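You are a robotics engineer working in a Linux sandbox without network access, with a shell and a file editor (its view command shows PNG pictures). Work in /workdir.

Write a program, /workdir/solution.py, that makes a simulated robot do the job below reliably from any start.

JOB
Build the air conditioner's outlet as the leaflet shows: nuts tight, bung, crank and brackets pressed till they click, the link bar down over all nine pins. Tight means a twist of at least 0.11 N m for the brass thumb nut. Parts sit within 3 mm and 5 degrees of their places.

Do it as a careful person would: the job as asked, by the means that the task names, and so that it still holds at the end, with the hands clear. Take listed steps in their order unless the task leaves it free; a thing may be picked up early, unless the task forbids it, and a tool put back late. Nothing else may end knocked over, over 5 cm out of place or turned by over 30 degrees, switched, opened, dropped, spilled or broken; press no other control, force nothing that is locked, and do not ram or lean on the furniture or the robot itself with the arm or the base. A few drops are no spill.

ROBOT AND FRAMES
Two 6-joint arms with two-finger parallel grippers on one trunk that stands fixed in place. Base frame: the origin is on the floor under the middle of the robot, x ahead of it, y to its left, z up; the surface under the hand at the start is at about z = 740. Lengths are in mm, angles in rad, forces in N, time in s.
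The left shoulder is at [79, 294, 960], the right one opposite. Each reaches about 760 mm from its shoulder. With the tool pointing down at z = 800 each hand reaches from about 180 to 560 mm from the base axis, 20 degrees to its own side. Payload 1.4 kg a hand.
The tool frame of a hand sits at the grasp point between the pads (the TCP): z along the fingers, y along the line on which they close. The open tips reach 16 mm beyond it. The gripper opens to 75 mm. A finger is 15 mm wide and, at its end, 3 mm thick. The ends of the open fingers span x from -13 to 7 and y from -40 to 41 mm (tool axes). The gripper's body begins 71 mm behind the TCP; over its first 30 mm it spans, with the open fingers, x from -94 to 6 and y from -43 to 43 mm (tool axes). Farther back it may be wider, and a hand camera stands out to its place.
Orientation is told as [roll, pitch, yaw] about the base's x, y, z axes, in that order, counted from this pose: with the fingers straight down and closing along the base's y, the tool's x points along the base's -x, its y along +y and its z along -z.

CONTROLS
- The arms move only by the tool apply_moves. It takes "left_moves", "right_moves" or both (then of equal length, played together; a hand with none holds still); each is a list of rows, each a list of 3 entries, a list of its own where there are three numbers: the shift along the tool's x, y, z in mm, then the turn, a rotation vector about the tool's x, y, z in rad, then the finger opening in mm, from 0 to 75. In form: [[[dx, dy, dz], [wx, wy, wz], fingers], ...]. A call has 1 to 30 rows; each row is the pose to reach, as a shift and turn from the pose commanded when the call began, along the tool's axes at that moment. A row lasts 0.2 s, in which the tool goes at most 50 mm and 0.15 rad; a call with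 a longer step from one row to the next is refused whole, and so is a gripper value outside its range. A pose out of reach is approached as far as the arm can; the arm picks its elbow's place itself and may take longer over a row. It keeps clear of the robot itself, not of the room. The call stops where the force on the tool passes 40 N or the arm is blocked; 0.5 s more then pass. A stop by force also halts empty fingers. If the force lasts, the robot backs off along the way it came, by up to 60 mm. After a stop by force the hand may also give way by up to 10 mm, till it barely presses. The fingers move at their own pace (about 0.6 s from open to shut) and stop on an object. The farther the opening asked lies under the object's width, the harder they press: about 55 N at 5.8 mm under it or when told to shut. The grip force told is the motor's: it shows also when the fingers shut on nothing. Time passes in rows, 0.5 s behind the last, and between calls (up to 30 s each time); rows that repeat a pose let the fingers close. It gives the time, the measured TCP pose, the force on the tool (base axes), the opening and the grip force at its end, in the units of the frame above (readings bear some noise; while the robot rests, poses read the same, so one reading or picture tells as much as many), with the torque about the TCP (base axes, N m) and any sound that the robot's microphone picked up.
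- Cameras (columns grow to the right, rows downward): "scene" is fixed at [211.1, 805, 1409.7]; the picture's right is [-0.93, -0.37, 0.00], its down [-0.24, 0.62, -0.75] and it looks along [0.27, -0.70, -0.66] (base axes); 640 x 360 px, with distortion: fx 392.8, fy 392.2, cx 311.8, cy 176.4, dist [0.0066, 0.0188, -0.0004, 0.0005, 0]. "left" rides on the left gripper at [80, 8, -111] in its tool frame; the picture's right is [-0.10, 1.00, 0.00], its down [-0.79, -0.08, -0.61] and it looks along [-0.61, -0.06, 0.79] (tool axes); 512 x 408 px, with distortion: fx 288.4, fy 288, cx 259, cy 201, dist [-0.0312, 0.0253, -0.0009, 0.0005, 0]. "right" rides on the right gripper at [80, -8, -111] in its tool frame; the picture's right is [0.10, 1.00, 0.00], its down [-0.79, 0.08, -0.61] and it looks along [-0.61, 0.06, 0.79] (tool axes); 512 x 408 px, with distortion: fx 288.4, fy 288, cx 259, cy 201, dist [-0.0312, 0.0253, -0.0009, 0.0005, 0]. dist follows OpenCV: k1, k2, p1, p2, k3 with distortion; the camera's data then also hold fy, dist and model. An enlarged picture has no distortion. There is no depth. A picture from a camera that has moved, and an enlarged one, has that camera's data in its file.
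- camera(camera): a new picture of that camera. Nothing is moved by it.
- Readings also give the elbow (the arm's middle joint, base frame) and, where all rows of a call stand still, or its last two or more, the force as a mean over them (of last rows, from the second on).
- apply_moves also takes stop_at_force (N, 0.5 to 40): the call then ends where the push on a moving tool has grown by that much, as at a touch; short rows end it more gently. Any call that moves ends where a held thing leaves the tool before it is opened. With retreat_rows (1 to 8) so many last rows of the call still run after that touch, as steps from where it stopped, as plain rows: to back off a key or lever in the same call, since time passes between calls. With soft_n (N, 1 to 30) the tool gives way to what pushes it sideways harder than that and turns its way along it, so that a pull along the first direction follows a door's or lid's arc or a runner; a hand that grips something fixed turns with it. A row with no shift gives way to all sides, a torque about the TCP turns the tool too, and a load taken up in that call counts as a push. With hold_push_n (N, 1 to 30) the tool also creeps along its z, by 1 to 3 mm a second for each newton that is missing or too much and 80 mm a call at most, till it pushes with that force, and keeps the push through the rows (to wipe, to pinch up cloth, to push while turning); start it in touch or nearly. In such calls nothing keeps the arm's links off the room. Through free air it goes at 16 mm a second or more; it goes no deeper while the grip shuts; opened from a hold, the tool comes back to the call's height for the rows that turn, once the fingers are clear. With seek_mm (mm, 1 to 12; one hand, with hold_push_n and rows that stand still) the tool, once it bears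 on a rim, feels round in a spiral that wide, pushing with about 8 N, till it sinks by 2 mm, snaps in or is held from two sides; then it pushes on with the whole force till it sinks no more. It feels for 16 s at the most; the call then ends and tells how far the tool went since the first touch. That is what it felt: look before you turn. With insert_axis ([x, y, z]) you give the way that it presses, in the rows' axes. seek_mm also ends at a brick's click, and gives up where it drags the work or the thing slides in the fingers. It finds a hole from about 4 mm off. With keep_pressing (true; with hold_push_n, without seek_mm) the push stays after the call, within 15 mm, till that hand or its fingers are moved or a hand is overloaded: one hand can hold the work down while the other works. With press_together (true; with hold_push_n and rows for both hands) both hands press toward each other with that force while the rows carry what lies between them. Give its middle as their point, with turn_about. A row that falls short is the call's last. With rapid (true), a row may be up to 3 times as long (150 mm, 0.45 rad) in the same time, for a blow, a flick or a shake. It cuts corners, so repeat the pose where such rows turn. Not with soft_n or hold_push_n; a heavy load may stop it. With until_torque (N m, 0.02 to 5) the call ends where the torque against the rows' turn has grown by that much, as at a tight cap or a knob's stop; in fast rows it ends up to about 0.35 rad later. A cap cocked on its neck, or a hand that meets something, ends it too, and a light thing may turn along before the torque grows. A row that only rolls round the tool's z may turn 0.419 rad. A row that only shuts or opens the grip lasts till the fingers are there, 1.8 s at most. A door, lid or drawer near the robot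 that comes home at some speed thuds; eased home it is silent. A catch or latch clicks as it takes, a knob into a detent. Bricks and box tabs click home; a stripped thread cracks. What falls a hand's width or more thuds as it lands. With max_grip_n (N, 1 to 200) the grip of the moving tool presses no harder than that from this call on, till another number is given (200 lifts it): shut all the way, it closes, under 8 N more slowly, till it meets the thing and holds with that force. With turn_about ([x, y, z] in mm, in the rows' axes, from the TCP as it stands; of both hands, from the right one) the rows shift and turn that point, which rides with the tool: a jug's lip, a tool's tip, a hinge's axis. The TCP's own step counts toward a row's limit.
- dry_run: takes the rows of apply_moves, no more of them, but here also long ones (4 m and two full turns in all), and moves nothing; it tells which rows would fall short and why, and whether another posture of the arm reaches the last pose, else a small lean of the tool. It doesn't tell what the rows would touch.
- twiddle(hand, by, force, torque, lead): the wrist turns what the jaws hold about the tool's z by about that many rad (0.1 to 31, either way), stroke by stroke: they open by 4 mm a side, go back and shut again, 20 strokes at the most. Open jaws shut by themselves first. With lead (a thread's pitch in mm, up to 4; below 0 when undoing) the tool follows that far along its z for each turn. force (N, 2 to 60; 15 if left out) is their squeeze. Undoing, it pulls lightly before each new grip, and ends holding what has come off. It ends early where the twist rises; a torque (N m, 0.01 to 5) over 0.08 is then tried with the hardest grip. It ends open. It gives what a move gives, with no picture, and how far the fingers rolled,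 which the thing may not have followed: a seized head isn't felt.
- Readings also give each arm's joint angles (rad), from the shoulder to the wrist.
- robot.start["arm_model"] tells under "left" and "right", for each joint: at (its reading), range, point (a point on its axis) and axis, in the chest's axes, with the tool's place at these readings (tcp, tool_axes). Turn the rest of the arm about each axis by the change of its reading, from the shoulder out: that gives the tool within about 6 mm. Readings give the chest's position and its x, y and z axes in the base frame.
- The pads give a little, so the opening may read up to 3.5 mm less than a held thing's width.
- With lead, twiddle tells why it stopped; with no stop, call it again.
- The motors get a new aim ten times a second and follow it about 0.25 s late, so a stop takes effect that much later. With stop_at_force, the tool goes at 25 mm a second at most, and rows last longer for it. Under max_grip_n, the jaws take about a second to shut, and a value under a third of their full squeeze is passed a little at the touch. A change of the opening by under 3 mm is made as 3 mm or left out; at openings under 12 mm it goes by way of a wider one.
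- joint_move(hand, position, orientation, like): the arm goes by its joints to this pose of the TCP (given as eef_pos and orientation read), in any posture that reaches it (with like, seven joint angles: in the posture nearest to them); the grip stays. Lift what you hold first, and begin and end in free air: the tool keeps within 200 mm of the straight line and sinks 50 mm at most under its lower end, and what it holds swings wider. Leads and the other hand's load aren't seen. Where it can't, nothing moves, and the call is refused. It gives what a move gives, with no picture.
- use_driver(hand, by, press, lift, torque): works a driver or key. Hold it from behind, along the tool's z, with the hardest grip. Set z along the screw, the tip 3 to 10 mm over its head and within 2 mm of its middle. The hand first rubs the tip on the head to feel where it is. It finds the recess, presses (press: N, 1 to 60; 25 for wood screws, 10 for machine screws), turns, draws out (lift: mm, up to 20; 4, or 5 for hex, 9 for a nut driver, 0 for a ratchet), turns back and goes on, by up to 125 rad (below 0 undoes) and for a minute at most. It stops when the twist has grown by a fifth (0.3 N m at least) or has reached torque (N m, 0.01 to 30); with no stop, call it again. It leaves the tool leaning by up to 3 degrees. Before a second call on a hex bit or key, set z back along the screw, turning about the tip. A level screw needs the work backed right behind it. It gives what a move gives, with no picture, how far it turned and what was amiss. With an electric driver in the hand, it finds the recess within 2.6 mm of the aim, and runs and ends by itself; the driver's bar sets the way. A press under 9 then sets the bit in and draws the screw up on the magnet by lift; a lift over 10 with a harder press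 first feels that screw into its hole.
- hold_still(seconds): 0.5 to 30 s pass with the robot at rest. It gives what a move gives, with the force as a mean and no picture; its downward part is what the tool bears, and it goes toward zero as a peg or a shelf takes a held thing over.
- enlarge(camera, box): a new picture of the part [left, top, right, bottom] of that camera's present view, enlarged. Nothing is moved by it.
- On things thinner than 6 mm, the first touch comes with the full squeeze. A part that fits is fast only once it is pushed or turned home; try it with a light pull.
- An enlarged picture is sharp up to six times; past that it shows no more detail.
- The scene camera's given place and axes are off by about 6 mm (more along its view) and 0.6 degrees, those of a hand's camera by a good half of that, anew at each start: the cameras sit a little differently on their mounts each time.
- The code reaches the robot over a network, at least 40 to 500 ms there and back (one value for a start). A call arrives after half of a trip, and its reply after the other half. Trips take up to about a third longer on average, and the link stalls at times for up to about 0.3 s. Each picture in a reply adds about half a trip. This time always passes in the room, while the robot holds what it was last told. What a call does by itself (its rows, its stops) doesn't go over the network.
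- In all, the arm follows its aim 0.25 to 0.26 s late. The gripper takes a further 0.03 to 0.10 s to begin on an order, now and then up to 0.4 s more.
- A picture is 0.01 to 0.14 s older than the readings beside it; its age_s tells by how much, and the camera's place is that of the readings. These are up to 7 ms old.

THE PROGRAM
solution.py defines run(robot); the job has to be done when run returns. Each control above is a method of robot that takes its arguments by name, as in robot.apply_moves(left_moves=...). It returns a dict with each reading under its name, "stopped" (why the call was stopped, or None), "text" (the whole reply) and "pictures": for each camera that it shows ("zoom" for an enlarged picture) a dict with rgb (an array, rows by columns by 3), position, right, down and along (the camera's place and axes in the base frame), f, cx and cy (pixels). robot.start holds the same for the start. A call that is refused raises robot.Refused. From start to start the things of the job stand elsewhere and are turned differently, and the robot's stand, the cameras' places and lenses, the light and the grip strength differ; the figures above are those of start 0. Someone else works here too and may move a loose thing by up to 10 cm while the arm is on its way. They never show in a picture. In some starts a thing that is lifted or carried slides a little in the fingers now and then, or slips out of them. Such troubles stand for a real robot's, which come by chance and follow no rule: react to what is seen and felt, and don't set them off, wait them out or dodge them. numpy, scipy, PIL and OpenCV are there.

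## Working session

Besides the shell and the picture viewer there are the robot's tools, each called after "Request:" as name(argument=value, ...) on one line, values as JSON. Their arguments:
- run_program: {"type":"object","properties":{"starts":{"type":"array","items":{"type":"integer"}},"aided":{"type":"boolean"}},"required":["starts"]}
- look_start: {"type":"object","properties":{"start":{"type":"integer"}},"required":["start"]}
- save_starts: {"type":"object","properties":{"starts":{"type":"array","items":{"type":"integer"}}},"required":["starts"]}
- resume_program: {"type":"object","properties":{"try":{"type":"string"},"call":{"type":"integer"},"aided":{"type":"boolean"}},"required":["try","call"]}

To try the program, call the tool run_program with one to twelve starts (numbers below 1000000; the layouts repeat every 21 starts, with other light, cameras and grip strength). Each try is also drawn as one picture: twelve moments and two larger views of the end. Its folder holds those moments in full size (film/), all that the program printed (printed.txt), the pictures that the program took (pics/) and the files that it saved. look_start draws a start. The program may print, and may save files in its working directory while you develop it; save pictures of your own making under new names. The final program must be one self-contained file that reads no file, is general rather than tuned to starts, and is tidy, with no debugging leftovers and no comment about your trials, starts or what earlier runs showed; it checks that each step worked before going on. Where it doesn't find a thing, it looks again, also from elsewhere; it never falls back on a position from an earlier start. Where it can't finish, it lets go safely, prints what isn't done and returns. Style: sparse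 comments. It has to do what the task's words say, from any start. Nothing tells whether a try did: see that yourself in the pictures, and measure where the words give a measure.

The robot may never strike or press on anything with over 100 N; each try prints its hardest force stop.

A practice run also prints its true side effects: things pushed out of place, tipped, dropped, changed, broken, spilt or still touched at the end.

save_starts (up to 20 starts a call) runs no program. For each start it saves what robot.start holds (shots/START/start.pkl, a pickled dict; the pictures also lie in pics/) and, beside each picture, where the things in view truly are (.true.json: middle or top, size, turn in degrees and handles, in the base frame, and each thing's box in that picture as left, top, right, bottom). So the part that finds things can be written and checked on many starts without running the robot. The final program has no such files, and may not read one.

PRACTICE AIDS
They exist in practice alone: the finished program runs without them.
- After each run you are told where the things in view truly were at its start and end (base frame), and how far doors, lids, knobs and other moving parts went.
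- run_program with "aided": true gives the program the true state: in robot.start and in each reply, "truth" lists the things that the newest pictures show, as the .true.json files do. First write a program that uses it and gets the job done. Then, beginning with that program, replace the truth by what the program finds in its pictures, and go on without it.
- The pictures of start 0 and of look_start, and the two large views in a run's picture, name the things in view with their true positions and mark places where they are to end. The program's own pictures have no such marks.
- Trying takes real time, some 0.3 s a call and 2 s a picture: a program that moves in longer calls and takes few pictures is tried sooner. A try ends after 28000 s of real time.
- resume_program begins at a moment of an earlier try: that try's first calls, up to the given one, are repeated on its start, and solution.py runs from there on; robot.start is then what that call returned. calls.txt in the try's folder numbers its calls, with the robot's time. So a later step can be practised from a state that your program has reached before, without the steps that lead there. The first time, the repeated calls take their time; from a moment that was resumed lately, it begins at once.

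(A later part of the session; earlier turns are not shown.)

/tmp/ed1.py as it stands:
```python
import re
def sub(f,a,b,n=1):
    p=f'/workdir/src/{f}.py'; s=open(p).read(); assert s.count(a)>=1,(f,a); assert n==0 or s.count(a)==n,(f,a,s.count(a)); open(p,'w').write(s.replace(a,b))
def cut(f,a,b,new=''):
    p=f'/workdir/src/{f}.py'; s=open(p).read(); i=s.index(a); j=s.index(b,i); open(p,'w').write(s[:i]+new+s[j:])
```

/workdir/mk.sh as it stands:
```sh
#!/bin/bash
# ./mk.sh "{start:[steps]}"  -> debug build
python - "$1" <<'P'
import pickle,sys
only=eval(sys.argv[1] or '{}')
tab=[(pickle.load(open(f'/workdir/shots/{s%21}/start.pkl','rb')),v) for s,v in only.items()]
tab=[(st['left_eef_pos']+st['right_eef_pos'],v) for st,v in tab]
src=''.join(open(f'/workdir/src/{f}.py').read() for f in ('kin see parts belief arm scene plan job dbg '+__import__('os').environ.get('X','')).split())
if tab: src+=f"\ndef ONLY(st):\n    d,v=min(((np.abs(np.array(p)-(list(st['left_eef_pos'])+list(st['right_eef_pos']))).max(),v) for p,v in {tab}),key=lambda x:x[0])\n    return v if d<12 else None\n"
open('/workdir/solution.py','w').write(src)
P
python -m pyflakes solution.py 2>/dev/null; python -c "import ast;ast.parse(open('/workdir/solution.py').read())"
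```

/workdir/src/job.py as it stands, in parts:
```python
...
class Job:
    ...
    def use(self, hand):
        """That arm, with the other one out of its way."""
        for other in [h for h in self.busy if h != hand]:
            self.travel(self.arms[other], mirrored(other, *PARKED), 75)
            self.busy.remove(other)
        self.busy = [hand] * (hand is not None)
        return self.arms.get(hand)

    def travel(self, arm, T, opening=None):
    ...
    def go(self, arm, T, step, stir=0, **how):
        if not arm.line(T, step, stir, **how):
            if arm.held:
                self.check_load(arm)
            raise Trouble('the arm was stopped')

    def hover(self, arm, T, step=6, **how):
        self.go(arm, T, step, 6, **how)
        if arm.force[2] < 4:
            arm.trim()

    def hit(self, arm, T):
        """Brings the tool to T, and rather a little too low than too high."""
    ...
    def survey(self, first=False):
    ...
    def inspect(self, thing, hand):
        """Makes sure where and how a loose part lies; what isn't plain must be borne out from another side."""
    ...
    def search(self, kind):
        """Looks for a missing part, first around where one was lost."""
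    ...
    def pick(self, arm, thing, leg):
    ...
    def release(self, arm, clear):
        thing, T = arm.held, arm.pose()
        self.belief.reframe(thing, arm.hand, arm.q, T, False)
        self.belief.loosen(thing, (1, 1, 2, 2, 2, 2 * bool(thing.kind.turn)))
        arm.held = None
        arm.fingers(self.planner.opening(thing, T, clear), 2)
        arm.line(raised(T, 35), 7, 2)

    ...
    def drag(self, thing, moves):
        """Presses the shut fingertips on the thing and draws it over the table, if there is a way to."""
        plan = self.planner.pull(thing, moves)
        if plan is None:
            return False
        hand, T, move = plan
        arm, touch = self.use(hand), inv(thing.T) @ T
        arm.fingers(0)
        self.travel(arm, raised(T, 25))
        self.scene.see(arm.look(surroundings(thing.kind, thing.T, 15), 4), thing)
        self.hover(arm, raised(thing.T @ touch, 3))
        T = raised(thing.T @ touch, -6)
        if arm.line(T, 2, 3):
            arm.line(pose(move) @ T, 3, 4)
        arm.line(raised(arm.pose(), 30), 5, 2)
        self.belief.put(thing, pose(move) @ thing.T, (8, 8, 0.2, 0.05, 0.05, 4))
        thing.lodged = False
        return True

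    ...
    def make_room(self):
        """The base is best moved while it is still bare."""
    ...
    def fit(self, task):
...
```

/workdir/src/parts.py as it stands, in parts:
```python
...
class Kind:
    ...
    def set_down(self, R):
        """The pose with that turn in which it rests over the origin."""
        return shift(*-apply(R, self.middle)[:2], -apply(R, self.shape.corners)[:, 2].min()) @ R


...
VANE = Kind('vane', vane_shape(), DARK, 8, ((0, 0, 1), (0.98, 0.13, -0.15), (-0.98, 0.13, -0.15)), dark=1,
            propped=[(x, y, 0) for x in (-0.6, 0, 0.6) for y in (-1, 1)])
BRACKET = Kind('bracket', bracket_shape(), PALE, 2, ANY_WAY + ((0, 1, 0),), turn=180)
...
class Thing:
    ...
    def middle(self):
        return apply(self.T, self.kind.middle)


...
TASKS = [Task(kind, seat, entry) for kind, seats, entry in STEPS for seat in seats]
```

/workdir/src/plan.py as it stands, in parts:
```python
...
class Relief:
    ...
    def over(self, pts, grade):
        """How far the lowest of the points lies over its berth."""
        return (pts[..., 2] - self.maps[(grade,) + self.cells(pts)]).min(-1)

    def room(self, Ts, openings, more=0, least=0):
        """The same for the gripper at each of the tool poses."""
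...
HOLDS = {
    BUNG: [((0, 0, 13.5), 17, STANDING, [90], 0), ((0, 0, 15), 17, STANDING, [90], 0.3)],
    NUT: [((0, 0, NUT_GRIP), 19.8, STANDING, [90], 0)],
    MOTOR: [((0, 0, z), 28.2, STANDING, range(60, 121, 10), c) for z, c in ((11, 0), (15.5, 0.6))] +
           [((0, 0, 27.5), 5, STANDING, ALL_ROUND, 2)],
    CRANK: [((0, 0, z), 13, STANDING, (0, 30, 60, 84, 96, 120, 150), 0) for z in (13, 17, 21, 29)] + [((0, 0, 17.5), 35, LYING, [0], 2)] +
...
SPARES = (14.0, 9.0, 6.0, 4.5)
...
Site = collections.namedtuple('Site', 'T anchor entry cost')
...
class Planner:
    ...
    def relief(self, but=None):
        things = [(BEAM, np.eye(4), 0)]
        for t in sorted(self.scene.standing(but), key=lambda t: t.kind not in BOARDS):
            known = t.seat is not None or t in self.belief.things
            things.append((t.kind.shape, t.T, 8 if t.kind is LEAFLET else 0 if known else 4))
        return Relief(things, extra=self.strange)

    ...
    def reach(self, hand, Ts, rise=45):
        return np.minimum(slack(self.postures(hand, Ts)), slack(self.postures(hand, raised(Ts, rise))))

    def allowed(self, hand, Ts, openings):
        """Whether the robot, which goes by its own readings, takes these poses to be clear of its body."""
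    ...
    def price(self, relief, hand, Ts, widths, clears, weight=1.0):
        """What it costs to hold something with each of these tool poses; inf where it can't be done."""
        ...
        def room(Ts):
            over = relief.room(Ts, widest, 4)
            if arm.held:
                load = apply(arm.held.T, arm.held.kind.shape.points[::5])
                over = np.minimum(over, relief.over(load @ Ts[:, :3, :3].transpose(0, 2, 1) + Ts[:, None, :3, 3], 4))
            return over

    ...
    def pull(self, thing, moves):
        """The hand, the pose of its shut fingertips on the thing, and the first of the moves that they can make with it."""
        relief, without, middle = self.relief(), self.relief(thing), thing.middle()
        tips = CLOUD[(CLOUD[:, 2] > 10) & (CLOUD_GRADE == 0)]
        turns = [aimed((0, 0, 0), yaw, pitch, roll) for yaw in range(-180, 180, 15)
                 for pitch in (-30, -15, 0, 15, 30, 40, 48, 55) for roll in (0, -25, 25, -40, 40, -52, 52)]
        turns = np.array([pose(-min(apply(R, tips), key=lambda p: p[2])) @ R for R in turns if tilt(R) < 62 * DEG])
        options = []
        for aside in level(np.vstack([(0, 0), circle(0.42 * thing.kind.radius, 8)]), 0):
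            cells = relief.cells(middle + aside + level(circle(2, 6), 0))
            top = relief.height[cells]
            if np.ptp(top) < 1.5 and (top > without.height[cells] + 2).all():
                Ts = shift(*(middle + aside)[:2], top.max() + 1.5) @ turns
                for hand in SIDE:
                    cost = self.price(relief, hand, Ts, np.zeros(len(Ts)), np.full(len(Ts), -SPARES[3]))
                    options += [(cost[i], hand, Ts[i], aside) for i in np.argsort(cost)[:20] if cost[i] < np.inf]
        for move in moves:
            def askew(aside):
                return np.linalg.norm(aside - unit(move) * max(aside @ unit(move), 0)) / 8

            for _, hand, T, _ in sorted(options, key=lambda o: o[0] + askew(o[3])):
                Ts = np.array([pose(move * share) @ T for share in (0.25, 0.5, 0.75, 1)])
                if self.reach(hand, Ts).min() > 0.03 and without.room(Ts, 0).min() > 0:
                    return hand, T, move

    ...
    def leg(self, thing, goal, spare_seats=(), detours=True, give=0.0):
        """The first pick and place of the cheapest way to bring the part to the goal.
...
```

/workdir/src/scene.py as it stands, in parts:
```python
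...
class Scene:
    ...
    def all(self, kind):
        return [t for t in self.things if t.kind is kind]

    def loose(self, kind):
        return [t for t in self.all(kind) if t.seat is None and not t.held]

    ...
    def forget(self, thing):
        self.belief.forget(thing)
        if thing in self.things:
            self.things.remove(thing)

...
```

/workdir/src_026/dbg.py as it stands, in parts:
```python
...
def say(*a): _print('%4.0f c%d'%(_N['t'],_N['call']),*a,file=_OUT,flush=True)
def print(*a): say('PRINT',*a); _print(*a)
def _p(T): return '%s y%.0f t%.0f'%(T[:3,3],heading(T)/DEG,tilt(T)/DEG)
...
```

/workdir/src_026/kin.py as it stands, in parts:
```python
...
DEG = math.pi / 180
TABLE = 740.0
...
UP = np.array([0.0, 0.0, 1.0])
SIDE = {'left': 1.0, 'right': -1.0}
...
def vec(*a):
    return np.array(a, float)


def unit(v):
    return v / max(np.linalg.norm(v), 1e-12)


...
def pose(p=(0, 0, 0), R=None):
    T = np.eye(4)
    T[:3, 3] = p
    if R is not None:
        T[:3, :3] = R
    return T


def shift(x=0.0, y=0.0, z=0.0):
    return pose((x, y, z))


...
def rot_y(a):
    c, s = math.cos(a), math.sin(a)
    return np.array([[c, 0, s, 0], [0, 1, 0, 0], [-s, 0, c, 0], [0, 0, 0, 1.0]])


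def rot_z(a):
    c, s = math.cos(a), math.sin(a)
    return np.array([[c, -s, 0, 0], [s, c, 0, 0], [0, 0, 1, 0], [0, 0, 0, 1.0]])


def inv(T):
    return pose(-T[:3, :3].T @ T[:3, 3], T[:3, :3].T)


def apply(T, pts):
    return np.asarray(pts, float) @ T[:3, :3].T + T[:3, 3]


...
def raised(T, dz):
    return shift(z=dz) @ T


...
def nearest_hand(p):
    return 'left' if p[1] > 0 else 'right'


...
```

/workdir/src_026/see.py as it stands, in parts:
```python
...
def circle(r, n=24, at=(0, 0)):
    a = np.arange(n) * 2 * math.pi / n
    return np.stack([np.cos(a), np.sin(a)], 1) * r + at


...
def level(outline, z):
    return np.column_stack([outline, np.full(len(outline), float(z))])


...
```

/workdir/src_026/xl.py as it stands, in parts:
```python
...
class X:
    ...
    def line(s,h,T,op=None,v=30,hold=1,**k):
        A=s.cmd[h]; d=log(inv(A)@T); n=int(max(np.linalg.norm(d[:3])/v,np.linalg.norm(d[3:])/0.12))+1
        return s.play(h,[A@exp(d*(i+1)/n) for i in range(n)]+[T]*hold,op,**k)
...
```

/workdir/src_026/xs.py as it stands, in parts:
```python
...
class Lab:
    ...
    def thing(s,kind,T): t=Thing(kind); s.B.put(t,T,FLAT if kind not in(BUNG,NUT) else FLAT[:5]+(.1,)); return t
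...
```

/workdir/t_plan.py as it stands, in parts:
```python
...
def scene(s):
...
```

```bash
cd /workdir; python - <<'P'
exec(open('/tmp/ed1.py').read())
cut('plan',"        options = []\n        for aside in level(np.vstack([(0, 0), circle(0.42","                Ts = np.array([pose(move * share) @ T",
'''        corners, options = apply(thing.T, thing.kind.shape.corners), []
        floor = corners[:, 2].min()
        foot = cv2.convexHull(np.float32(corners[corners[:, 2] < floor + 1.5, :2]))
        for aside in level(np.vstack([(0, 0), circle(0.42 * thing.kind.radius, 8)]), 0):
            cells = relief.cells(middle + aside + level(circle(2, 6), 0))
            top = relief.height[cells]
            if np.ptp(top) < 1.5 and (top > without.height[cells] + 2).all():
                narrow = np.ptp(relief.height[relief.cells(middle + aside + level(circle(4, 8), 0))]) > 1.5
                p = vec(*(middle + aside)[:2], top.max())
                Ts = raised(pose(p), 1.5) @ turns
                for hand in SIDE:
                    cost = self.price(relief, hand, Ts, np.zeros(len(Ts)), np.full(len(Ts), -SPARES[3])) + narrow
                    options += [(cost[i], hand, Ts[i], p) for i in np.argsort(cost)[:20] if cost[i] < np.inf]
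        for move in moves:
            def risk(p):
                """That of the thing swinging round or tipping over."""
                aside, way = (p - middle)[:2], unit(move)[:2]
                inside = min(cv2.pointPolygonTest(foot, (p[:2] + way * (p[2] - floor) * drag).tolist(), True) for drag in (0, 0.3))
                return np.linalg.norm(aside - way * max(aside @ way, 0)) / 8 + max(2 - inside, 0) / 2

            for _, hand, T, _ in sorted(options, key=lambda o: o[0] + risk(o[3])):
''')
sub('job','''        self.hover(arm, raised(thing.T @ touch, 3))
        T = raised(thing.T @ touch, -6)
        if arm.line(T, 2, 3):
''','''        self.hover(arm, raised(thing.T @ touch, 3))
        self.hit(arm, raised(thing.T @ touch, 3))
        T = raised(thing.T @ touch, -11)
        if arm.line(T, 2, 6):
''')
P
cat > src/e2.py <<'P'

def EXPERIMENT(J,mode):
    _N['limit']=330
    rng=np.random.default_rng(int(abs(J.arms['left'].read[0,3])*10))
    choose0=J.choose
    def choose(kind,goal):
        L=[t for t in J.scene.loose(kind) if t.T[2,2]<.9]
        return (L[0],nearest_hand(L[0].middle())) if L and kind is VANE else choose0(kind,goal)
    J.choose=choose
    def lie():
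        J.use(None); J.survey(True); J.make_room()
        if 'B' in mode:
            for task in [t for t in TASKS if t.kind is BRACKET]:
                try: J.fit(task)
                except Trouble as e: print('GAVE UP',e)
        for task in [t for t in TASKS if t.kind is VANE][:3]:
            try:
                goal=Site(task.seat,J.scene.base,task.entry,0)
                t,hand=choose0(VANE,goal); J.inspect(t,hand); leg=J.planner.leg(t,goal); arm=J.use(leg.hand); p0=t.middle(); J.pick(arm,t,leg)
                rel=J.planner.relief(); best=None
                for _ in range(3000):
                    p=p0+rng.normal(size=3)*(70,70,0); fl=float(rel.height[rel.cells(p)])
                    if fl>TABLE+16 or J.scene.inside(p)<70: continue
                    T=shift(*p[:2],fl+3)@rot_z(rng.uniform(0,6.3))@VANE.set_down(rot_y(rng.choice([-1,1])*35*DEG))
                    if rel.height[rel.cells(p+level(np.vstack([circle(r,16) for r in (15,30,45)]),0))].max()>fl+(16 if 'R' in mode else 1): continue
                    A=(T@inv(t.T))[None]
                    if J.planner.reach(arm.hand,A)[0]>.1 and rel.room(A,30,1)[0]>0 and A[0,2,2]<-.6 and J.planner.allowed(arm.hand,A,30)[0]: best=A[0]; break
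                J.travel(arm,raised(best,30)); J.go(arm,best,8,2); J.release(arm,12); J.scene.forget(t); J.lost[VANE].append(vec(*p[:2],TABLE)); say('LAID',p,fl)
                J.search(VANE); say('FOUND',[_p(t.T) for t in J.scene.loose(VANE) if t.T[2,2]<.9])
                J.fit(task)
            except Trouble as e: print('GAVE UP',e)
        J.use(None)
    J.run=lie
P
X=e2 ./mk.sh "{0:['l'],1:['lR'],2:['B'],3:['B'],4:['l'],5:['lR'],6:['l'],7:['lR'],8:['l'],9:['lR'],14:['B'],19:['B']}"; cat mock.py | head -30; (timeout 570 python mock.py 2 "" > /tmp/m2.txt 2>&1; tail -5 /tmp/m2.txt; tail -20 /tmp/mock2/out.txt | cut -c1-200)
```

```text
"""python mock.py start [steps] [trouble]: crude stand-in for the robot, to shake out logic errors"""
import sys,os,pickle
os.environ['OMP_NUM_THREADS']='1'
START=int(sys.argv[1]); STEPSEL=eval(sys.argv[2]) if len(sys.argv)>2 else None; TROUBLE=float(sys.argv[3]) if len(sys.argv)>3 else 0
sys.argv=sys.argv[:1]
import t_plan
S0=t_plan.scene(START%21 if START%21<20 else 0); LAY=[(t.kind.name,t.T) for t in S0.things]; OUTL=S0.outline
d=f'/tmp/mock{START}'; os.system(f'rm -rf {d}'); os.makedirs(d); os.chdir(d)
exec(compile(''.join(open(f'/workdir/src/{f}.py').read() for f in 'kin see parts belief arm scene plan job dbg'.split()),'all.py','exec'))
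open('all.py','w').write(''.join(open(f'/workdir/src/{f}.py').read() for f in 'kin see parts belief arm scene plan job dbg'.split()))
cv2.setNumThreads(1)
RGB={PALE:(215,215,212),DARK:(34,34,36),WOOD:(150,105,62),BRASS:(190,150,45),ORANGE:(230,110,20),RED:(190,30,30),BLUE:(30,90,190)}
def ONLY(st): return STEPSEL
class Mock:
    class Refused(Exception): pass
    def __init__(s):
        s.rng=np.random.default_rng(START); st=pickle.load(open(f'/workdir/shots/{START%21}/start.pkl','rb')); K={k.name:k for k in KINDS}
        s.things=[Thing(K[n],T) for n,T in LAY]; s.base=[t for t in s.things if t.kind is BASE][0]
        s.base.T=shift(*s.base.T[:2,3],740)@rot_z(heading(s.base.T))
        s.B=Belief(st); s.B.x=s.B.x+.7*np.linalg.cholesky(s.B.P+1e-14*np.eye(90))@s.rng.standard_normal(90)
        for h in SIDE: s.B.x[s.B.part(h,Belief.LOCAL)]=0
        s.T={h:read_pose(h,st) for h in SIDE}; s.op={h:75. for h in SIDE}; s.held={h:None for h in SIDE}; s.F={h:np.zeros(3) for h in SIDE}; s.t=0; s.pic0=st['pictures']; s.cmd=dict(s.T)
        s.start=dict(s.reply(),pictures=st['pictures'])
    link={}
    def true(s,h):
        m=joints(h,s.T[h])[0]; s.link[h]=np.clip(s.link.get(h,m),m-.0025,m+.0025); T=about(root(h),vec(0,0,0,0,0,s.link[h]-m))@s.T[h]
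        return T@s.B.error(h,joints(h,T))
    def reply(s,stopped=None,extra=''):
        r=dict(time=s.t,stopped=stopped,text='time'+extra)
        for h in SIDE:
    START=int(sys.argv[1]); STEPSEL=eval(sys.argv[2]) if len(sys.argv)>2 else None; TROUBLE=float(sys.argv[3]) if len(sys.argv)>3 else 0
                                    ~~~~^^^^^^^^^^^^^
  File "<string>", line 0
    
SyntaxError: invalid syntax
 365 c230       trim [0. 0. 0.] 0.0
 365 c231     v90 see bung 1.00/59 s0 [-0.1 -0.1  0.1  0.2 -0.1 -0.1] 
 367 c232       trim [0. 0. 0.] 0.0
 367 c233     v91 see bung 0.95/62 s0 [-0.1  0.  -0.   0.2 -0.1 -0. ] 
 370 c235     v92 see bung 0.97/92 s0 [-0.   0.  -0.1  0.2 -0.1 -0.1] 
 374 c239     v93 held bung 0.95/51 s0 [ 0.   0.  -0.  -0.1 -0.1  0.3] 
 374 c239  picked inhand [ 0.1 -0.   0.  -0.1 -0.1  0.4]
 374 c239  place w 15.445947003523601 0
 380 c241       trim [-0. -0.  0.] 0.0
 380 c242     v94 held bung 0.97/34 s0 [ 0.1 -0.  -0.2 -0.1 -0.   0. ] 
 380 c242      at [-0. -0. 25.] [ 0. -0. -0.] F [0. 0. 0.]
 382 c243       trim [ 0. -0.  0.] 0.0
 382 c244     v95 held bung 0.97/36 s0 [ 0.1 -0.  -0.1 -0.  -0.   0. ] 
 382 c244      at [ 0.1 -0.1  8. ] [ 0.  0. -0.] F [0. 0. 0.]
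 385 c245  placed F [0. 0. 4.]
 385 c245    release w 15.445947003523601
 391 c248       trim [ 0. -0.  0.] 0.0
 391 c249     v96 see base 0.59/97 s0 [ 0.2  0.3  0.4  0.  -0.1  0. ] BAD
 391 c250     v97 see bung 0.87/77 s0 [-0.  -0.   0.3  0.2 -0.  -0.1] 
 391 c250   examine bung True [372.2 -52.5 740. ] y-0 t0 w1.47
```

```bash
cd /workdir; (timeout 560 python mock.py 3 "[7,8]" > /tmp/m2.txt 2>&1 &  timeout 560 python mock.py 1 "[1,2]" > /tmp/m1.txt 2>&1; wait); tail -5 /tmp/m2.txt /tmp/m1.txt; grep -v 'trim\| v[0-9]' /tmp/mock3/out.txt | tail -32 | cut -c1-170;  grep -v 'trim\| v[0-9]' /tmp/mock1/out.txt | tail -22 | cut -c1-170
```

```text
 834 c530  carry louvre right w42.0 cost3.8 from [435.2 -53.  770.5] y-90 t25 to [532.5 -41.1 779.7] y-95 t25 base
 846 c540  picked inhand [ 0.6 -0.1 -0.2 -0.3 -0.   0.2]
 846 c540  place w 40.421877199674505 0
 848 c543      at [-0.2 -0.4 38.3] [ 0.   0.1 -0. ] F [0. 0. 0.]
 851 c545      at [-0.  -0.2 15.8] [-0.   0.1  0. ] F [0. 0. 0.]
 851 c545    misfit [ 0.1 15.9]
 854 c547      at [ 0.1 -0.3  4.8] [ 0.   0.1 -0. ] F [0. 0. 0.]
 854 c547    misfit [0.5 5.1]
 856 c548  placed F [0.  0.  1.5]
 856 c548    release w 40.421877199674505
 859 c552  measure louvre [  0.3 -38.8  27.7] [ -0.3  -0.  180. ] ray [ 7.3 -0.   6.8] base [572.2 -40. ] -94.5
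 859 c552    misfit [0.5 1. ]
 859 c552    misfit [0.5 1. ]
 859 c552 FITTED louvre base [572.2 -40.  740. ] y-94 t0
 859 c552 PRINT not done: bung
 859 c552 PRINT not done: motor
 859 c552 PRINT not done: nut
 859 c552 PRINT not done: nut
 859 c552 PRINT not done: crank
 859 c552 PRINT not done: vane
 859 c552 PRINT not done: vane
 859 c552 PRINT not done: vane
 859 c552 PRINT not done: vane
 859 c552 PRINT not done: vane
 859 c552 PRINT not done: vane
 859 c552 PRINT not done: vane
 859 c552 PRINT not done: vane
 859 c552 PRINT not done: link bar
 859 c552 PRINT not done: bracket
 866 c554 scales [ 0.   0.   0.  -1.3  0.   0. ]
 866 c554 END cpu170
 866 c554 TRUE [('louvre', [-2.1, 0.3, 0.0, -0.2, 0.7, 180.0])]
 925 c883 PRINT again: the fingers did not close on the nut
 925 c883  stroke ('right', 5, array([0. , 0. , 8.5]), np.float64(117.5), np.float64(-62.5))
 928 c887  measure nut [184.1  13.   28.8] [ 0.  -0.1 -0. ] ray [4.7 2.4 8.5] base [472.5 105. ] -89.9
 931 c890  measure nut [184.2  13.1  28.9] [ 0.1 -0.1 -0. ] ray [5.3 2.7 8. ] base [472.5 105. ] -89.9
 937 c897  measure nut [184.1  13.   28.9] [ 0.  -0.1 -0. ] ray [4.6 2.4 8.5] base [472.5 105. ] -89.9
 940 c900  measure nut [184.1  13.1  28.9] [ 0.1 -0.  -0. ] ray [5.3 2.7 8. ] base [472.6 105. ] -89.9
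 947 c907  measure nut [184.1  13.   28.8] [-0. -0. -0.] ray [4.6 2.4 8.5] base [472.4 105. ] -89.9
 950 c910  measure nut [184.1  13.1  28.9] [ 0.1 -0.1 -0. ] ray [5.3 2.7 8. ] base [472.4 104.9] -89.9
 954 c913 PRINT again: the fingers did not close on the nut
 954 c913  stroke ('right', 5, array([0. , 0. , 8.5]), np.float64(117.5), np.float64(-62.5))
 957 c917  measure nut [184.1  13.1  28.8] [ 0.  -0.1 -0. ] ray [4.6 2.4 8.5] base [472.4 105. ] -89.9
 960 c920  measure nut [184.1  13.1  28.9] [ 0.1 -0.1 -0. ] ray [5.3 2.7 8. ] base [472.5 105. ] -89.9
 967 c927  measure nut [184.1  13.1  28.8] [ 0.  -0.1 -0. ] ray [4.6 2.4 8.5] base [472.4 105. ] -89.9
 970 c930  measure nut [184.1  13.1  28.9] [ 0.1 -0.1 -0. ] ray [5.3 2.7 8. ] base [472.5 105. ] -89.9
 977 c937  measure nut [184.   13.   28.8] [-0.  -0.1 -0. ] ray [4.6 2.4 8.5] base [472.5 105. ] -89.9
 980 c940  measure nut [184.1  13.1  28.9] [ 0.1 -0.1 -0. ] ray [5.3 2.7 8. ] base [472.6 104.9] -89.9
 984 c943 PRINT again: the fingers did not close on the nut
 984 c943  stroke ('right', 5, array([0. , 0. , 8.5]), np.float64(117.5), np.float64(-62.5))
 986 c947  measure nut [184.1  13.   28.8] [-0.  -0.1 -0. ] ray [4.6 2.4 8.5] base [472.5 104.9] -89.9
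 989 c950  measure nut [184.1  13.1  28.9] [ 0.1 -0.1 -0. ] ray [5.3 2.7 8. ] base [472.5 104.9] -89.9
 996 c957  measure nut [184.   13.   28.8] [ 0.  -0.1 -0. ] ray [4.6 2.4 8.5] base [472.5 104.9] -89.9
 999 c960  measure nut [184.1  13.1  28.9] [ 0.1 -0.1 -0. ] ray [5.3 2.7 8. ] base [472.5 105. ] -89.9tail: option used in invalid context -- 5
```

```bash
cd /workdir; sed -n 30,90p mock.py; grep -v 'trim\| v[0-9]' /tmp/mock1/out.txt | grep -n -m1 -A14 stroke | cut -c1-170; grep -h 'turn {' runs/026_start42/out.txt | head -8 | cut -c1-160
```

```text
        for h in SIDE:
            q=joints(h,s.T[h]); g=-SIDE[h]
            r.update({h+'_eef_pos':s.T[h][:3,3].tolist(),h+'_orientation':Rotation.from_matrix((s.T[h]@DOWN)[:3,:3]).as_euler('xyz').tolist(),h+'_force':s.F[h].tolist(),h+'_ft_torque':[0,0,0],h+'_opening':s.op[h],h+'_grip_force':0,h+'_joint angles':[g*q[0],q[1],0,q[2],q[3],g*q[4]+math.pi/2,g*q[5]]})
        return r
    def seat(s,t):
        for k,seats,e in STEPS0:
            for z in seats:
                if k is t.kind and np.linalg.norm((t.T-s.base.T@z)[:2,3])<2.5: return s.base.T@z
    def floor(s,t):
        z=s.seat(t)
        if z is not None: return z[2,3]-t.T[2,3]+getattr(t,'up',{NUT:5.8,BUNG:4.5,CRANK:3,BRACKET:3}.get(t.kind,0))
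        if t.kind in(BAR,LOUVRE): return 758-t.T[2,3]
        f=740
        for b in s.things:
            if b.kind in BOARDS:
                p=apply(inv(b.T),t.middle() if t.T[2,2]<.9 else t.T[:3,3])
                if (np.abs(p)<b.kind.high)[:2].all(): f=740+min([BOARDS[b.kind]]+[z for x,y,r,z in HOLLOWS.get(b.kind,()) if math.hypot(p[0]-x,p[1]-y)<r])
        return f-apply(t.T,t.kind.shape.corners)[:,2].min()
    def apply_moves(s,left_moves=None,right_moves=None,until_torque=None,**k):
        h='left' if left_moves else 'right'; rows=left_moves or right_moves; assert 0<len(rows)<=30; A=s.cmd[h]; prev=A; s.t+=.7; extra=''
        for d,w,op in rows:
            T=A@exp(np.r_[d,w]); g=gap(prev,T); assert g[0]<=50 and g[1]<=.15 and 0<=op<=75,('refused',g); prev=T; s.t+=.2
            q=joints(h,T); s.cmd[h]=T; old=s.true(h); s.T[h]=forward(h,np.clip(q,Q_LOW,Q_HIGH)); s.F[h]=np.zeros(3); t=s.held[h]
            if gap(s.T[h],T)[0]>2: say('MOCK short',gap(s.T[h],T)); s.cmd[h]=s.T[h]
            if t:
                t.T=s.true(h)@t.G; pen=s.floor(t)
                if t.kind is NUT and s.seat(t) is not None and pen>-1 and until_torque:
                    t.up=getattr(t,'up',5.8)+wrap(heading(s.true(h))-heading(old))/2/math.pi
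                    if t.up<0: t.up=0; return s.reply('torque','\nstopped: the torque grew')
                elif pen>0:
                    s.F[h]=vec(0,0,pen*5); t.T=raised(t.T,pen); s.T[h]=raised(s.T[h],pen*.5)
                    if pen>4 and t.kind in CLICKING and s.seat(t) is not None and not hasattr(t,'up'): t.up=0; extra='\nheard: snap'
                elif pen<-30 and s.rng.random()<TROUBLE/100:
                    if s.rng.random()<.5: say('MOCK slide'); t.G=exp(vec(1,0,1,0,.04,0)*s.rng.normal(size=6))@t.G
                    else:
                        say('MOCK drop'); t.T=shift(*t.T[:2,3],800)@rot_z(s.rng.random()*6)@t.kind.rests[min(1,len(t.kind.rests)-1)] if t.kind in SMALL else t.T; t.T=raised(t.T,s.floor(t)); s.held[h]=None; s.op[h]=0; return s.reply('left','\nstopped: the held thing left the tool')
            if t and op>s.op[h]+1: t.T=raised(t.T,s.floor(t)); s.held[h]=t=None
            if not t:
                if op<s.op[h]:
                    for c in s.things:
                        if c.kind in HOLDS and np.linalg.norm(c.middle()-s.true(h)[:3,3])<c.kind.radius+20:
                            p=apply(inv(s.true(h))@c.T,c.kind.shape.points); p=p[(np.abs(p[:,1])<s.op[h]/2+1)&(p[:,2]<15.5)&(p[:,2]>-11)&(p[:,0]<7)&(p[:,0]>np.interp(p[:,2],(-11,16),(-26,-5)))]
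                            if len(p) and np.ptp(p[:,1])>op: c.G=shift(y=-(p[:,1].max()+p[:,1].min())/2)@inv(s.true(h))@c.T; c.T=s.true(h)@c.G; s.held[h]=c; op=np.ptp(p[:,1])-1.6; break
                    if s.held[h] is None and op<30 and TROUBLE==0 and op==0: say('MOCK shut on nothing')
                s.op[h]=op
        if not s.held[h] and s.rng.random()<TROUBLE/60:
            c=min((c for c in s.things if c.kind in SMALL and s.seat(c) is None),key=lambda c:gap(c.T,s.T[h])[0],default=None)
            if c and 90<gap(c.T,s.T[h])[0]<250: a=s.rng.random()*6.3; c.T=shift(70*math.cos(a),70*math.sin(a))@c.T; c.T=raised(c.T,s.floor(c)); say('MOCK moved',c.kind.name,c.T[:3,3])
        s.true(h)
        return s.reply(None,extra)
    def camera(s,camera): return dict(pictures={camera:s.render(camera,(0,0,512,408))})
    def enlarge(s,camera,box): return dict(pictures={'zoom':s.render(camera,box)})
    def render(s,h,box):
        p0=s.pic0[h]; k=512/(box[2]-box[0]); f=p0['f']*k; c=(vec(p0['cx'],p0['cy'])-box[:2])*k; W=s.true(h); C=inv(W@s.B.mount(h)); im=np.full((816,1024,3),120,np.uint8)
        def poly(P,col):
            if P[:,2].min()<8:
                out=[]
                for a,b in zip(P,np.roll(P,-1,0)):
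                    if a[2]>=8: out.append(a)
                    if (a[2]>=8)!=(b[2]>=8): out.append(a+(b-a)*(8-a[2])/(b[2]-a[2]))
                P=np.array(out)
61: 151 c107  stroke ('right', 10, array([0. , 0. , 8.5]), np.float64(122.5), np.float64(-57.5))
62- 158 c111  measure nut [132.1  13.1  29.3] [0. 0. 0.] ray [4.9 3.1 8.1] base [472.7 105.2] -89.9
63- 161 c114  measure nut [132.1  13.1  29.1] [0.1 0.  0. ] ray [5.6 3.5 7.5] base [472.7 105.1] -89.9
64- 168 c121  measure nut [132.1  13.1  29. ] [0.1 0.  0. ] ray [4.9 3.1 8.1] base [472.7 105.2] -89.9
65- 171 c124  measure nut [132.2  13.1  28.9] [ 0.1 -0.   0. ] ray [5.6 3.5 7.5] base [472.7 105.1] -89.9
66- 178 c131  measure nut [132.1  13.1  28.9] [ 0.1  0.1 -0. ] ray [4.9 3.1 8.1] base [472.8 105.2] -89.9
67- 181 c134  measure nut [132.1  13.1  28.8] [ 0.1  0.  -0. ] ray [5.6 3.5 7.5] base [472.7 105.1] -89.9
68- 185 c137 PRINT again: the fingers did not close on the nut
69- 185 c137  stroke ('right', 10, array([0. , 0. , 8.5]), np.float64(122.5), np.float64(-57.5))
70- 188 c141  measure nut [132.1  13.1  28.9] [0.1 0.  0. ] ray [4.9 3.1 8.1] base [472.7 105.2] -89.9
71- 191 c144  measure nut [132.1  13.1  28.8] [ 0.1  0.  -0. ] ray [5.6 3.5 7.5] base [472.5 105.1] -89.9
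72- 197 c151  measure nut [132.1  13.   28.8] [ 0.  0. -0.] ray [4.9 3.1 8.1] base [472.7 105.2] -89.9
73- 201 c154  measure nut [132.1  13.1  28.8] [ 0.   0.1 -0. ] ray [5.6 3.5 7.5] base [472.6 105.1] -89.9
74- 207 c161  measure nut [132.1  13.1  28.9] [ 0.1  0.  -0. ] ray [4.9 3.1 8.1] base [472.7 105.2] -89.8
75- 210 c164  measure nut [132.1  13.1  28.8] [ 0.1  0.  -0. ] ray [5.6 3.5 7.5] base [472.6 105.2] -89.8
 352 c185    turn {'until_torque': 0.09} True 25 F [6.5 3.7 1.8] M [0.05, 0.05, 0.03] w 18.0 16.2 yaw-60
 369 c192    turn {'until_torque': 0.09} True 25 F [-7.2 -4.4 -0.5] M [0.09, -0.04, 0.07] w 18.7 16.4 yaw-60
 392 c202    turn {'until_torque': 0.09} True 25 F [-6.5 -4.1 -0.4] M [0.02, 0.07, 0.06] w 19.1 16.2 yaw-60
 410 c209    turn {'until_torque': 0.09} True 25 F [-6.7 -3.7 -0.6] M [0.11, 0.01, 0.03] w 17.8 16.2 yaw-60
 428 c216    turn {'until_torque': 0.09} True 25 F [-8.8 -5.3 -0.3] M [0.03, -0.01, 0.07] w 18.3 16.5 yaw-59
 449 c225    turn {'until_torque': 0.09} True 25 F [-5.5 -4.2 -0.3] M [0.04, -0.06, 0.03] w 18.9 16.5 yaw-59
 468 c232    turn {'until_torque': 0.09} True 25 F [9.  4.3 0.7] M [-0.04, 0.14, 0.07] w 19.1 16.7 yaw-60
 487 c239    turn {'until_torque': 0.09} True 25 F [-6.6 -3.3 -0.3] M [-0.02, 0.09, 0.08] w 17.8 16.1 yaw-60
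```

```bash
cd /workdir; sed -n 95,130p /tmp/mock1/out.txt | cut -c1-150; sed -n 90,130p mock.py
```

```text
 122 c81 FITTED motor base [472.9 105.4 739.9] y-90 t0
 122 c81 FIT nut [132.   13.   23.3] cpu61
 124 c82       trim [-0. -0. -0.] 0.0
 124 c83     v41 see base 0.81/151 s0 [-0.2 -0.3 -0.1 -0.  -0.   0. ] 
 124 c84     v42 see nut 0.97/90 s0 [ 0.   0.  -0.3 -0.1 -0.   0.1] 
 124 c84   examine nut True [ 478.2 -181.2  755. ] y0 t0 w1.57
 124 c84  carry nut right w19.8 cost2.8 from [ 479.2 -181.2  777.3] y-180 t0 to [486.2 -27.6 785.5] y105 t0 base
 126 c85       trim [-0.  0.  0.] 0.0
 126 c86     v43 see nut 0.95/81 s0 [-0.1 -0.  -0.1 -0.2  0.1  0. ] 
 129 c87       trim [-0.  0.  0.] 0.0
 129 c88     v44 see nut 0.97/80 s0 [-0.  -0.  -0.1 -0.2  0.  -0. ] 
 131 c90     v45 see nut 0.99/107 s0 [ 0.1  0.  -0.1 -0.  -0.   0. ] 
 136 c94     v46 held nut 0.99/70 s0 [-0.2  0.   0.3 -0.1  0.  -0.1] 
 136 c94  picked inhand [ 0.  -0.   0.1 -0.  -0.  -0.2]
 136 c94  place w 18.248097843626482 0
 140 c96       trim [0. 0. 0.] 0.0
 140 c97     v47 see base 0.82/148 s0 [-0.3 -0.1 -0.4 -0.1  0.1 -0. ] 
 140 c98     v48 see base 0.88/114 s0 [ 0.  -0.1 -0.1  0.1 -0.   0. ] 
 140 c98     v48 held nut 1.00/47 s0 [ 0.2 -0.  -0.4 -0.1 -0.2 -0. ] 
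 140 c98      at [ 0.2 -0.  40. ] [-0.1 -0.1  0. ] F [0. 0. 0.]
 143 c99       trim [ 0. -0.  0.] 0.0
 143 c100     v49 see base 0.81/78 s1 [-0.   0.   0.1  0.  -0.1  0. ] 
 143 c100     v49 held nut 1.00/51 s0 [ 0.1  0.  -0.2 -0.2 -0.1 -0. ] 
 143 c100      at [-0.2  0.1 17.5] [-0. -0.  0.] F [0. 0. 0.]
 143 c100    misfit [ 0.2 17.6]
 145 c102     v50 see base 0.78/67 s0 [-0.2 -0.2 -0.1  0.  -0.   0.1] 
 145 c102     v50 held nut 0.98/54 s0 [ 0.1 -0.  -0.1 -0.  -0.  -0. ] 
 145 c102      at [-0.2  0.3  9.6] [-0. -0.  0.] F [0. 0. 0.]
 145 c102    misfit [0.5 9.8]
 147 c103  placed F [0.  0.  8.3]
 147 c103    release w 18.248097843626482
 151 c106     v51 see base 0.82/145 s0 [-0.1 -0.  -0.1 -0.   0.1 -0. ] 
 151 c107     v52 see base 0.72/57 s0 [ 0.1 -0.1 -0.1  0.  -0.  -0. ] 
 151 c107     v52 see nut 1.00/79 s0 [-0.2  0.4  1.2 -0.  -0.1  0. ] 
 151 c107  measure nut [131.9  12.9  29.1] [ 0.1 -0.  15. ] ray [-4.1 -1.1  9.1] base [472.8 105.3] -90.0
 151 c107    misfit [0.2 5.8]
                P=np.array(out)
            if len(P)>2: cv2.fillConvexPoly(im,np.int32(np.clip(((P[:,:2]/P[:,2:]*f+c)*2-.5),-6e4,6e4)*8),col,cv2.LINE_8,3)
        def solid(rings,T,col):
            R=apply(C@T,np.array(rings)); mid=R.mean((0,1))
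            u=R[...,:2]/np.maximum(R[...,2:],8)*f+c
            if (u.max((0,1))<0).any() or (u.min((0,1))>(512,408)).any(): return
            N=np.roll(R,-1,1); faces=[R[0],R[-1]]+list(np.stack([R[:-1],N[:-1],N[1:],R[1:]],2).reshape(-1,4,3))
            for P in faces:
                n=np.cross(P[len(P)//2]-P[0],P[-len(P)//4]-P[len(P)//4]); n=unit(n)*np.sign(n@(P.mean(0)-mid))
                if n@P[0]<0: poly(P,[x*(.72+.28*(C[:3,:3].T@n)@vec(-.3,.3,.9)) for x in col])
        poly(apply(C,level(OUTL,740)),(85,120,100)); eye=inv(C)[:3,3]; items=[]
        for t in s.things:
            for i,r in enumerate(t.kind.shape.solids):
                m=apply(t.T,np.mean(r,(0,1))); low=t.kind is LEAFLET or t.kind in BOARDS and (i==0 or np.ptp(np.array(r)[...,:2],axis=(0,1)).max()>25)
                items.append((m[2]-1e3*low,r,t.T,RGB[t.kind.colour],None))
            if t.kind.shape.rim.any():
                E=t.kind.shape.edges; E=E[E[:,12]>0]; a=0
                for b in range(len(E)):
                    if np.allclose(E[b,3:6],E[a,:3]):
                        if (t.T[:3,:3]@E[a,6:9])@(eye-t.T[:3,3])>0: items.append((apply(t.T,E[a,:3])[2]+.1-1e3*(t.kind in BOARDS and len(E[a:b])!=19),None,t.T,[x*.4 for x in RGB[t.kind.colour]],E[a:b+1,:3]))
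                        a=min(b+1,len(E)-1)
        items+=[(3000,r,np.eye(4),(25,25,25),None) for r in BEAM.solids]+[(2000+i,r,W,(22,22,24),None) for i,r in enumerate(gripper_solids(s.op[h])[:6])]
        for z,r,T,col,hole in sorted(items,key=lambda i:i[0]): solid(r,T,col) if hole is None else poly(apply(C@T,hole),col)
        im=cv2.resize(im,(512,408),interpolation=cv2.INTER_AREA)+s.rng.normal(0,1.5,(408,512,3)); R=s.T[h]@s.B.told[h]
        return dict(rgb=np.clip(im,0,255).astype(np.uint8),position=R[:3,3],right=R[:3,0],down=R[:3,1],along=R[:3,2],f=f,cx=c[0],cy=c[1])
STEPS0=STEPS
R=Mock(); run(R)
say('TRUE',[(t.kind.name,(log(inv(R.seat(t))@t.T)/MM_DEG).round(1).tolist()) for t in R.things if R.seat(t) is not None])
```

```bash
cd /workdir; sed -i 's/for c in s.things:\n                        if c.kind in HOLDS/XX/' mock.py; python - <<'P'
s=open('mock.py').read()
s=s.replace("for c in s.things:\n                        if c.kind in HOLDS","for c in sorted(s.things,key=lambda c:c.kind.radius):\n                        if c.kind in HOLDS")
open('mock.py','w').write(s)
P
grep -A4 ' pull ' /tmp/mock3/out.txt | cut -c1-150 | head; timeout 400 python mock.py 1 "[1,2]" > /tmp/m1.txt 2>&1; grep -v 'trim\| v[0-9]\|measure' /tmp/mock1/out.txt | grep -m1 -A30 stroke | cut -c1-170; grep 'FITTED\|Trace' /tmp/mock1/out.txt
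```

```text
 101 c64  pull bracket 13 ('right', '[ 767.  -370.9  766.1] y-90 t54', array([-69.3, -40. ,   0. ]))
 101 c64 MOCK shut on nothing
 102 c65     ! r F [0. 0. 0.] M [0, 0, 0] z803.4 w 0.0
 105 c66     ! r F [0. 0. 0.] M [0, 0, 0] z792.6 w 0.0
 107 c67     ! r F [0. 0. 0.] M [0, 0, 0] z791.1 w 0.0
--
 131 c79  pull bracket 13 ('right', '[ 767.1 -370.9  766.1] y-90 t54', array([-69.3, -40. ,   0. ]))
 131 c79 MOCK shut on nothing
 132 c80     ! r F [0. 0. 0.] M [0, 0, 0] z802.7 w 0.0
 135 c81     ! r F [0. 0. 0.] M [0, 0, 0] z792.7 w 0.0
 151 c107  stroke ('right', 10, array([0. , 0. , 8.5]), np.float64(122.5), np.float64(-57.5))
 168 c116    turn {'until_torque': 0.09} True 26 F [0. 0. 0.] M [0, 0, 0] w 18.232059461742125 0 yaw-57
 183 c123    turn {'until_torque': 0.09} True 26 F [0. 0. 0.] M [0, 0, 0] w 18.227981384988684 0 yaw-57
 199 c130    turn {'until_torque': 0.09} True 26 F [0. 0. 0.] M [0, 0, 0] w 18.233501938795957 0 yaw-57
 214 c137    turn {'until_torque': 0.09} True 26 F [0. 0. 0.] M [0, 0, 0] w 18.230032793047524 0 yaw-57
 229 c144    turn {'until_torque': 0.09} True 26 F [0. 0. 0.] M [0, 0, 0] w 18.234449410842046 0 yaw-57
 245 c151    turn {'until_torque': 0.09} True 26 F [0. 0. 0.] M [0, 0, 0] w 18.23049260779196 0 yaw-57
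 260 c158    turn {'until_torque': 0.09} True 26 F [0. 0. 0.] M [0, 0, 0] w 18.236764541541973 0 yaw-57
 275 c165    turn {'until_torque': 0.09} True 26 F [0. 0. 0.] M [0, 0, 0] w 18.232502146535836 0 yaw-57
 291 c172    turn {'until_torque': 0.09} True 26 F [0. 0. 0.] M [0, 0, 0] w 18.235102804293824 0 yaw-57
 306 c179    turn {'until_torque': 0.09} True 26 F [0. 0. 0.] M [0, 0, 0] w 18.231593416850508 0 yaw-57
 321 c186    turn {'until_torque': 0.09} True 26 F [0. 0. 0.] M [0, 0, 0] w 18.235534051822555 0 yaw-57
 334 c193     ! r F [0. 0. 0.] M [0, 0, 0] z781.3 w 18.23042803020862 stopped: the torque grew
 334 c193    turn {'until_torque': 0.09} False 26 F [0. 0. 0.] M [0, 0, 0] w 18.23042803020862 0 yaw12
 338 c196     ! r F [0. 0. 0.] M [0, 0, 0] z779.3 w 18.23042803020862 stopped: the torque grew
 338 c196    turn {'until_torque': 0.18} False 9 F [0. 0. 0.] M [0, 0, 0] w 18.23042803020862 0 yaw12
 341 c199 FITTED nut base [472.7 105.3 739.9] y-90 t0
 341 c199 FIT nut [184.   13.   23.3] cpu100
 345 c203   examine nut True [ 308.3 -151.   754.9] y0 t0 w1.57
 345 c203  carry nut right w19.8 cost2.8 from [ 309.3 -151.   777.2] y-180 t0 to [485.9 -79.8 785.5] y105 t0 base
 357 c213  picked inhand [-0.  -0.   0.1 -0.  -0.  -0.1]
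 357 c213  place w 18.247543261103726 0
 362 c217      at [ 0.1 -0.2 39.6] [ 0.1  0.  -0. ] F [0. 0. 0.]
 364 c219      at [-0.   0.  17.7] [-0.  -0.1 -0. ] F [0. 0. 0.]
 364 c219    misfit [ 0.1 17.7]
 367 c221      at [-0.1  0.2  9.6] [-0.  -0.   0.1] F [0. 0. 0.]
 367 c221    misfit [0.3 9.8]
 369 c222  placed F [0.  0.  7.1]
 369 c222    release w 18.247543261103726
 372 c226    misfit [0.2 5.6]
 372 c226    misfit [0.2 5.6]
 122 c81 FITTED motor base [472.9 105.4 739.9] y-90 t0
 341 c199 FITTED nut base [472.7 105.3 739.9] y-90 t0
 563 c318 FITTED nut base [472.7 105.3 739.9] y-90 t0
```

```bash
cd /workdir; X=e2 ./mk.sh "{0:['l'],1:['lR'],2:['B'],3:['B'],4:['l'],5:['lR'],6:['l'],7:['lR'],8:['l'],9:['lR'],14:['B'],19:['B']}"; rm -rf src_027; cp -r src src_027
```

```text
(no output)
```

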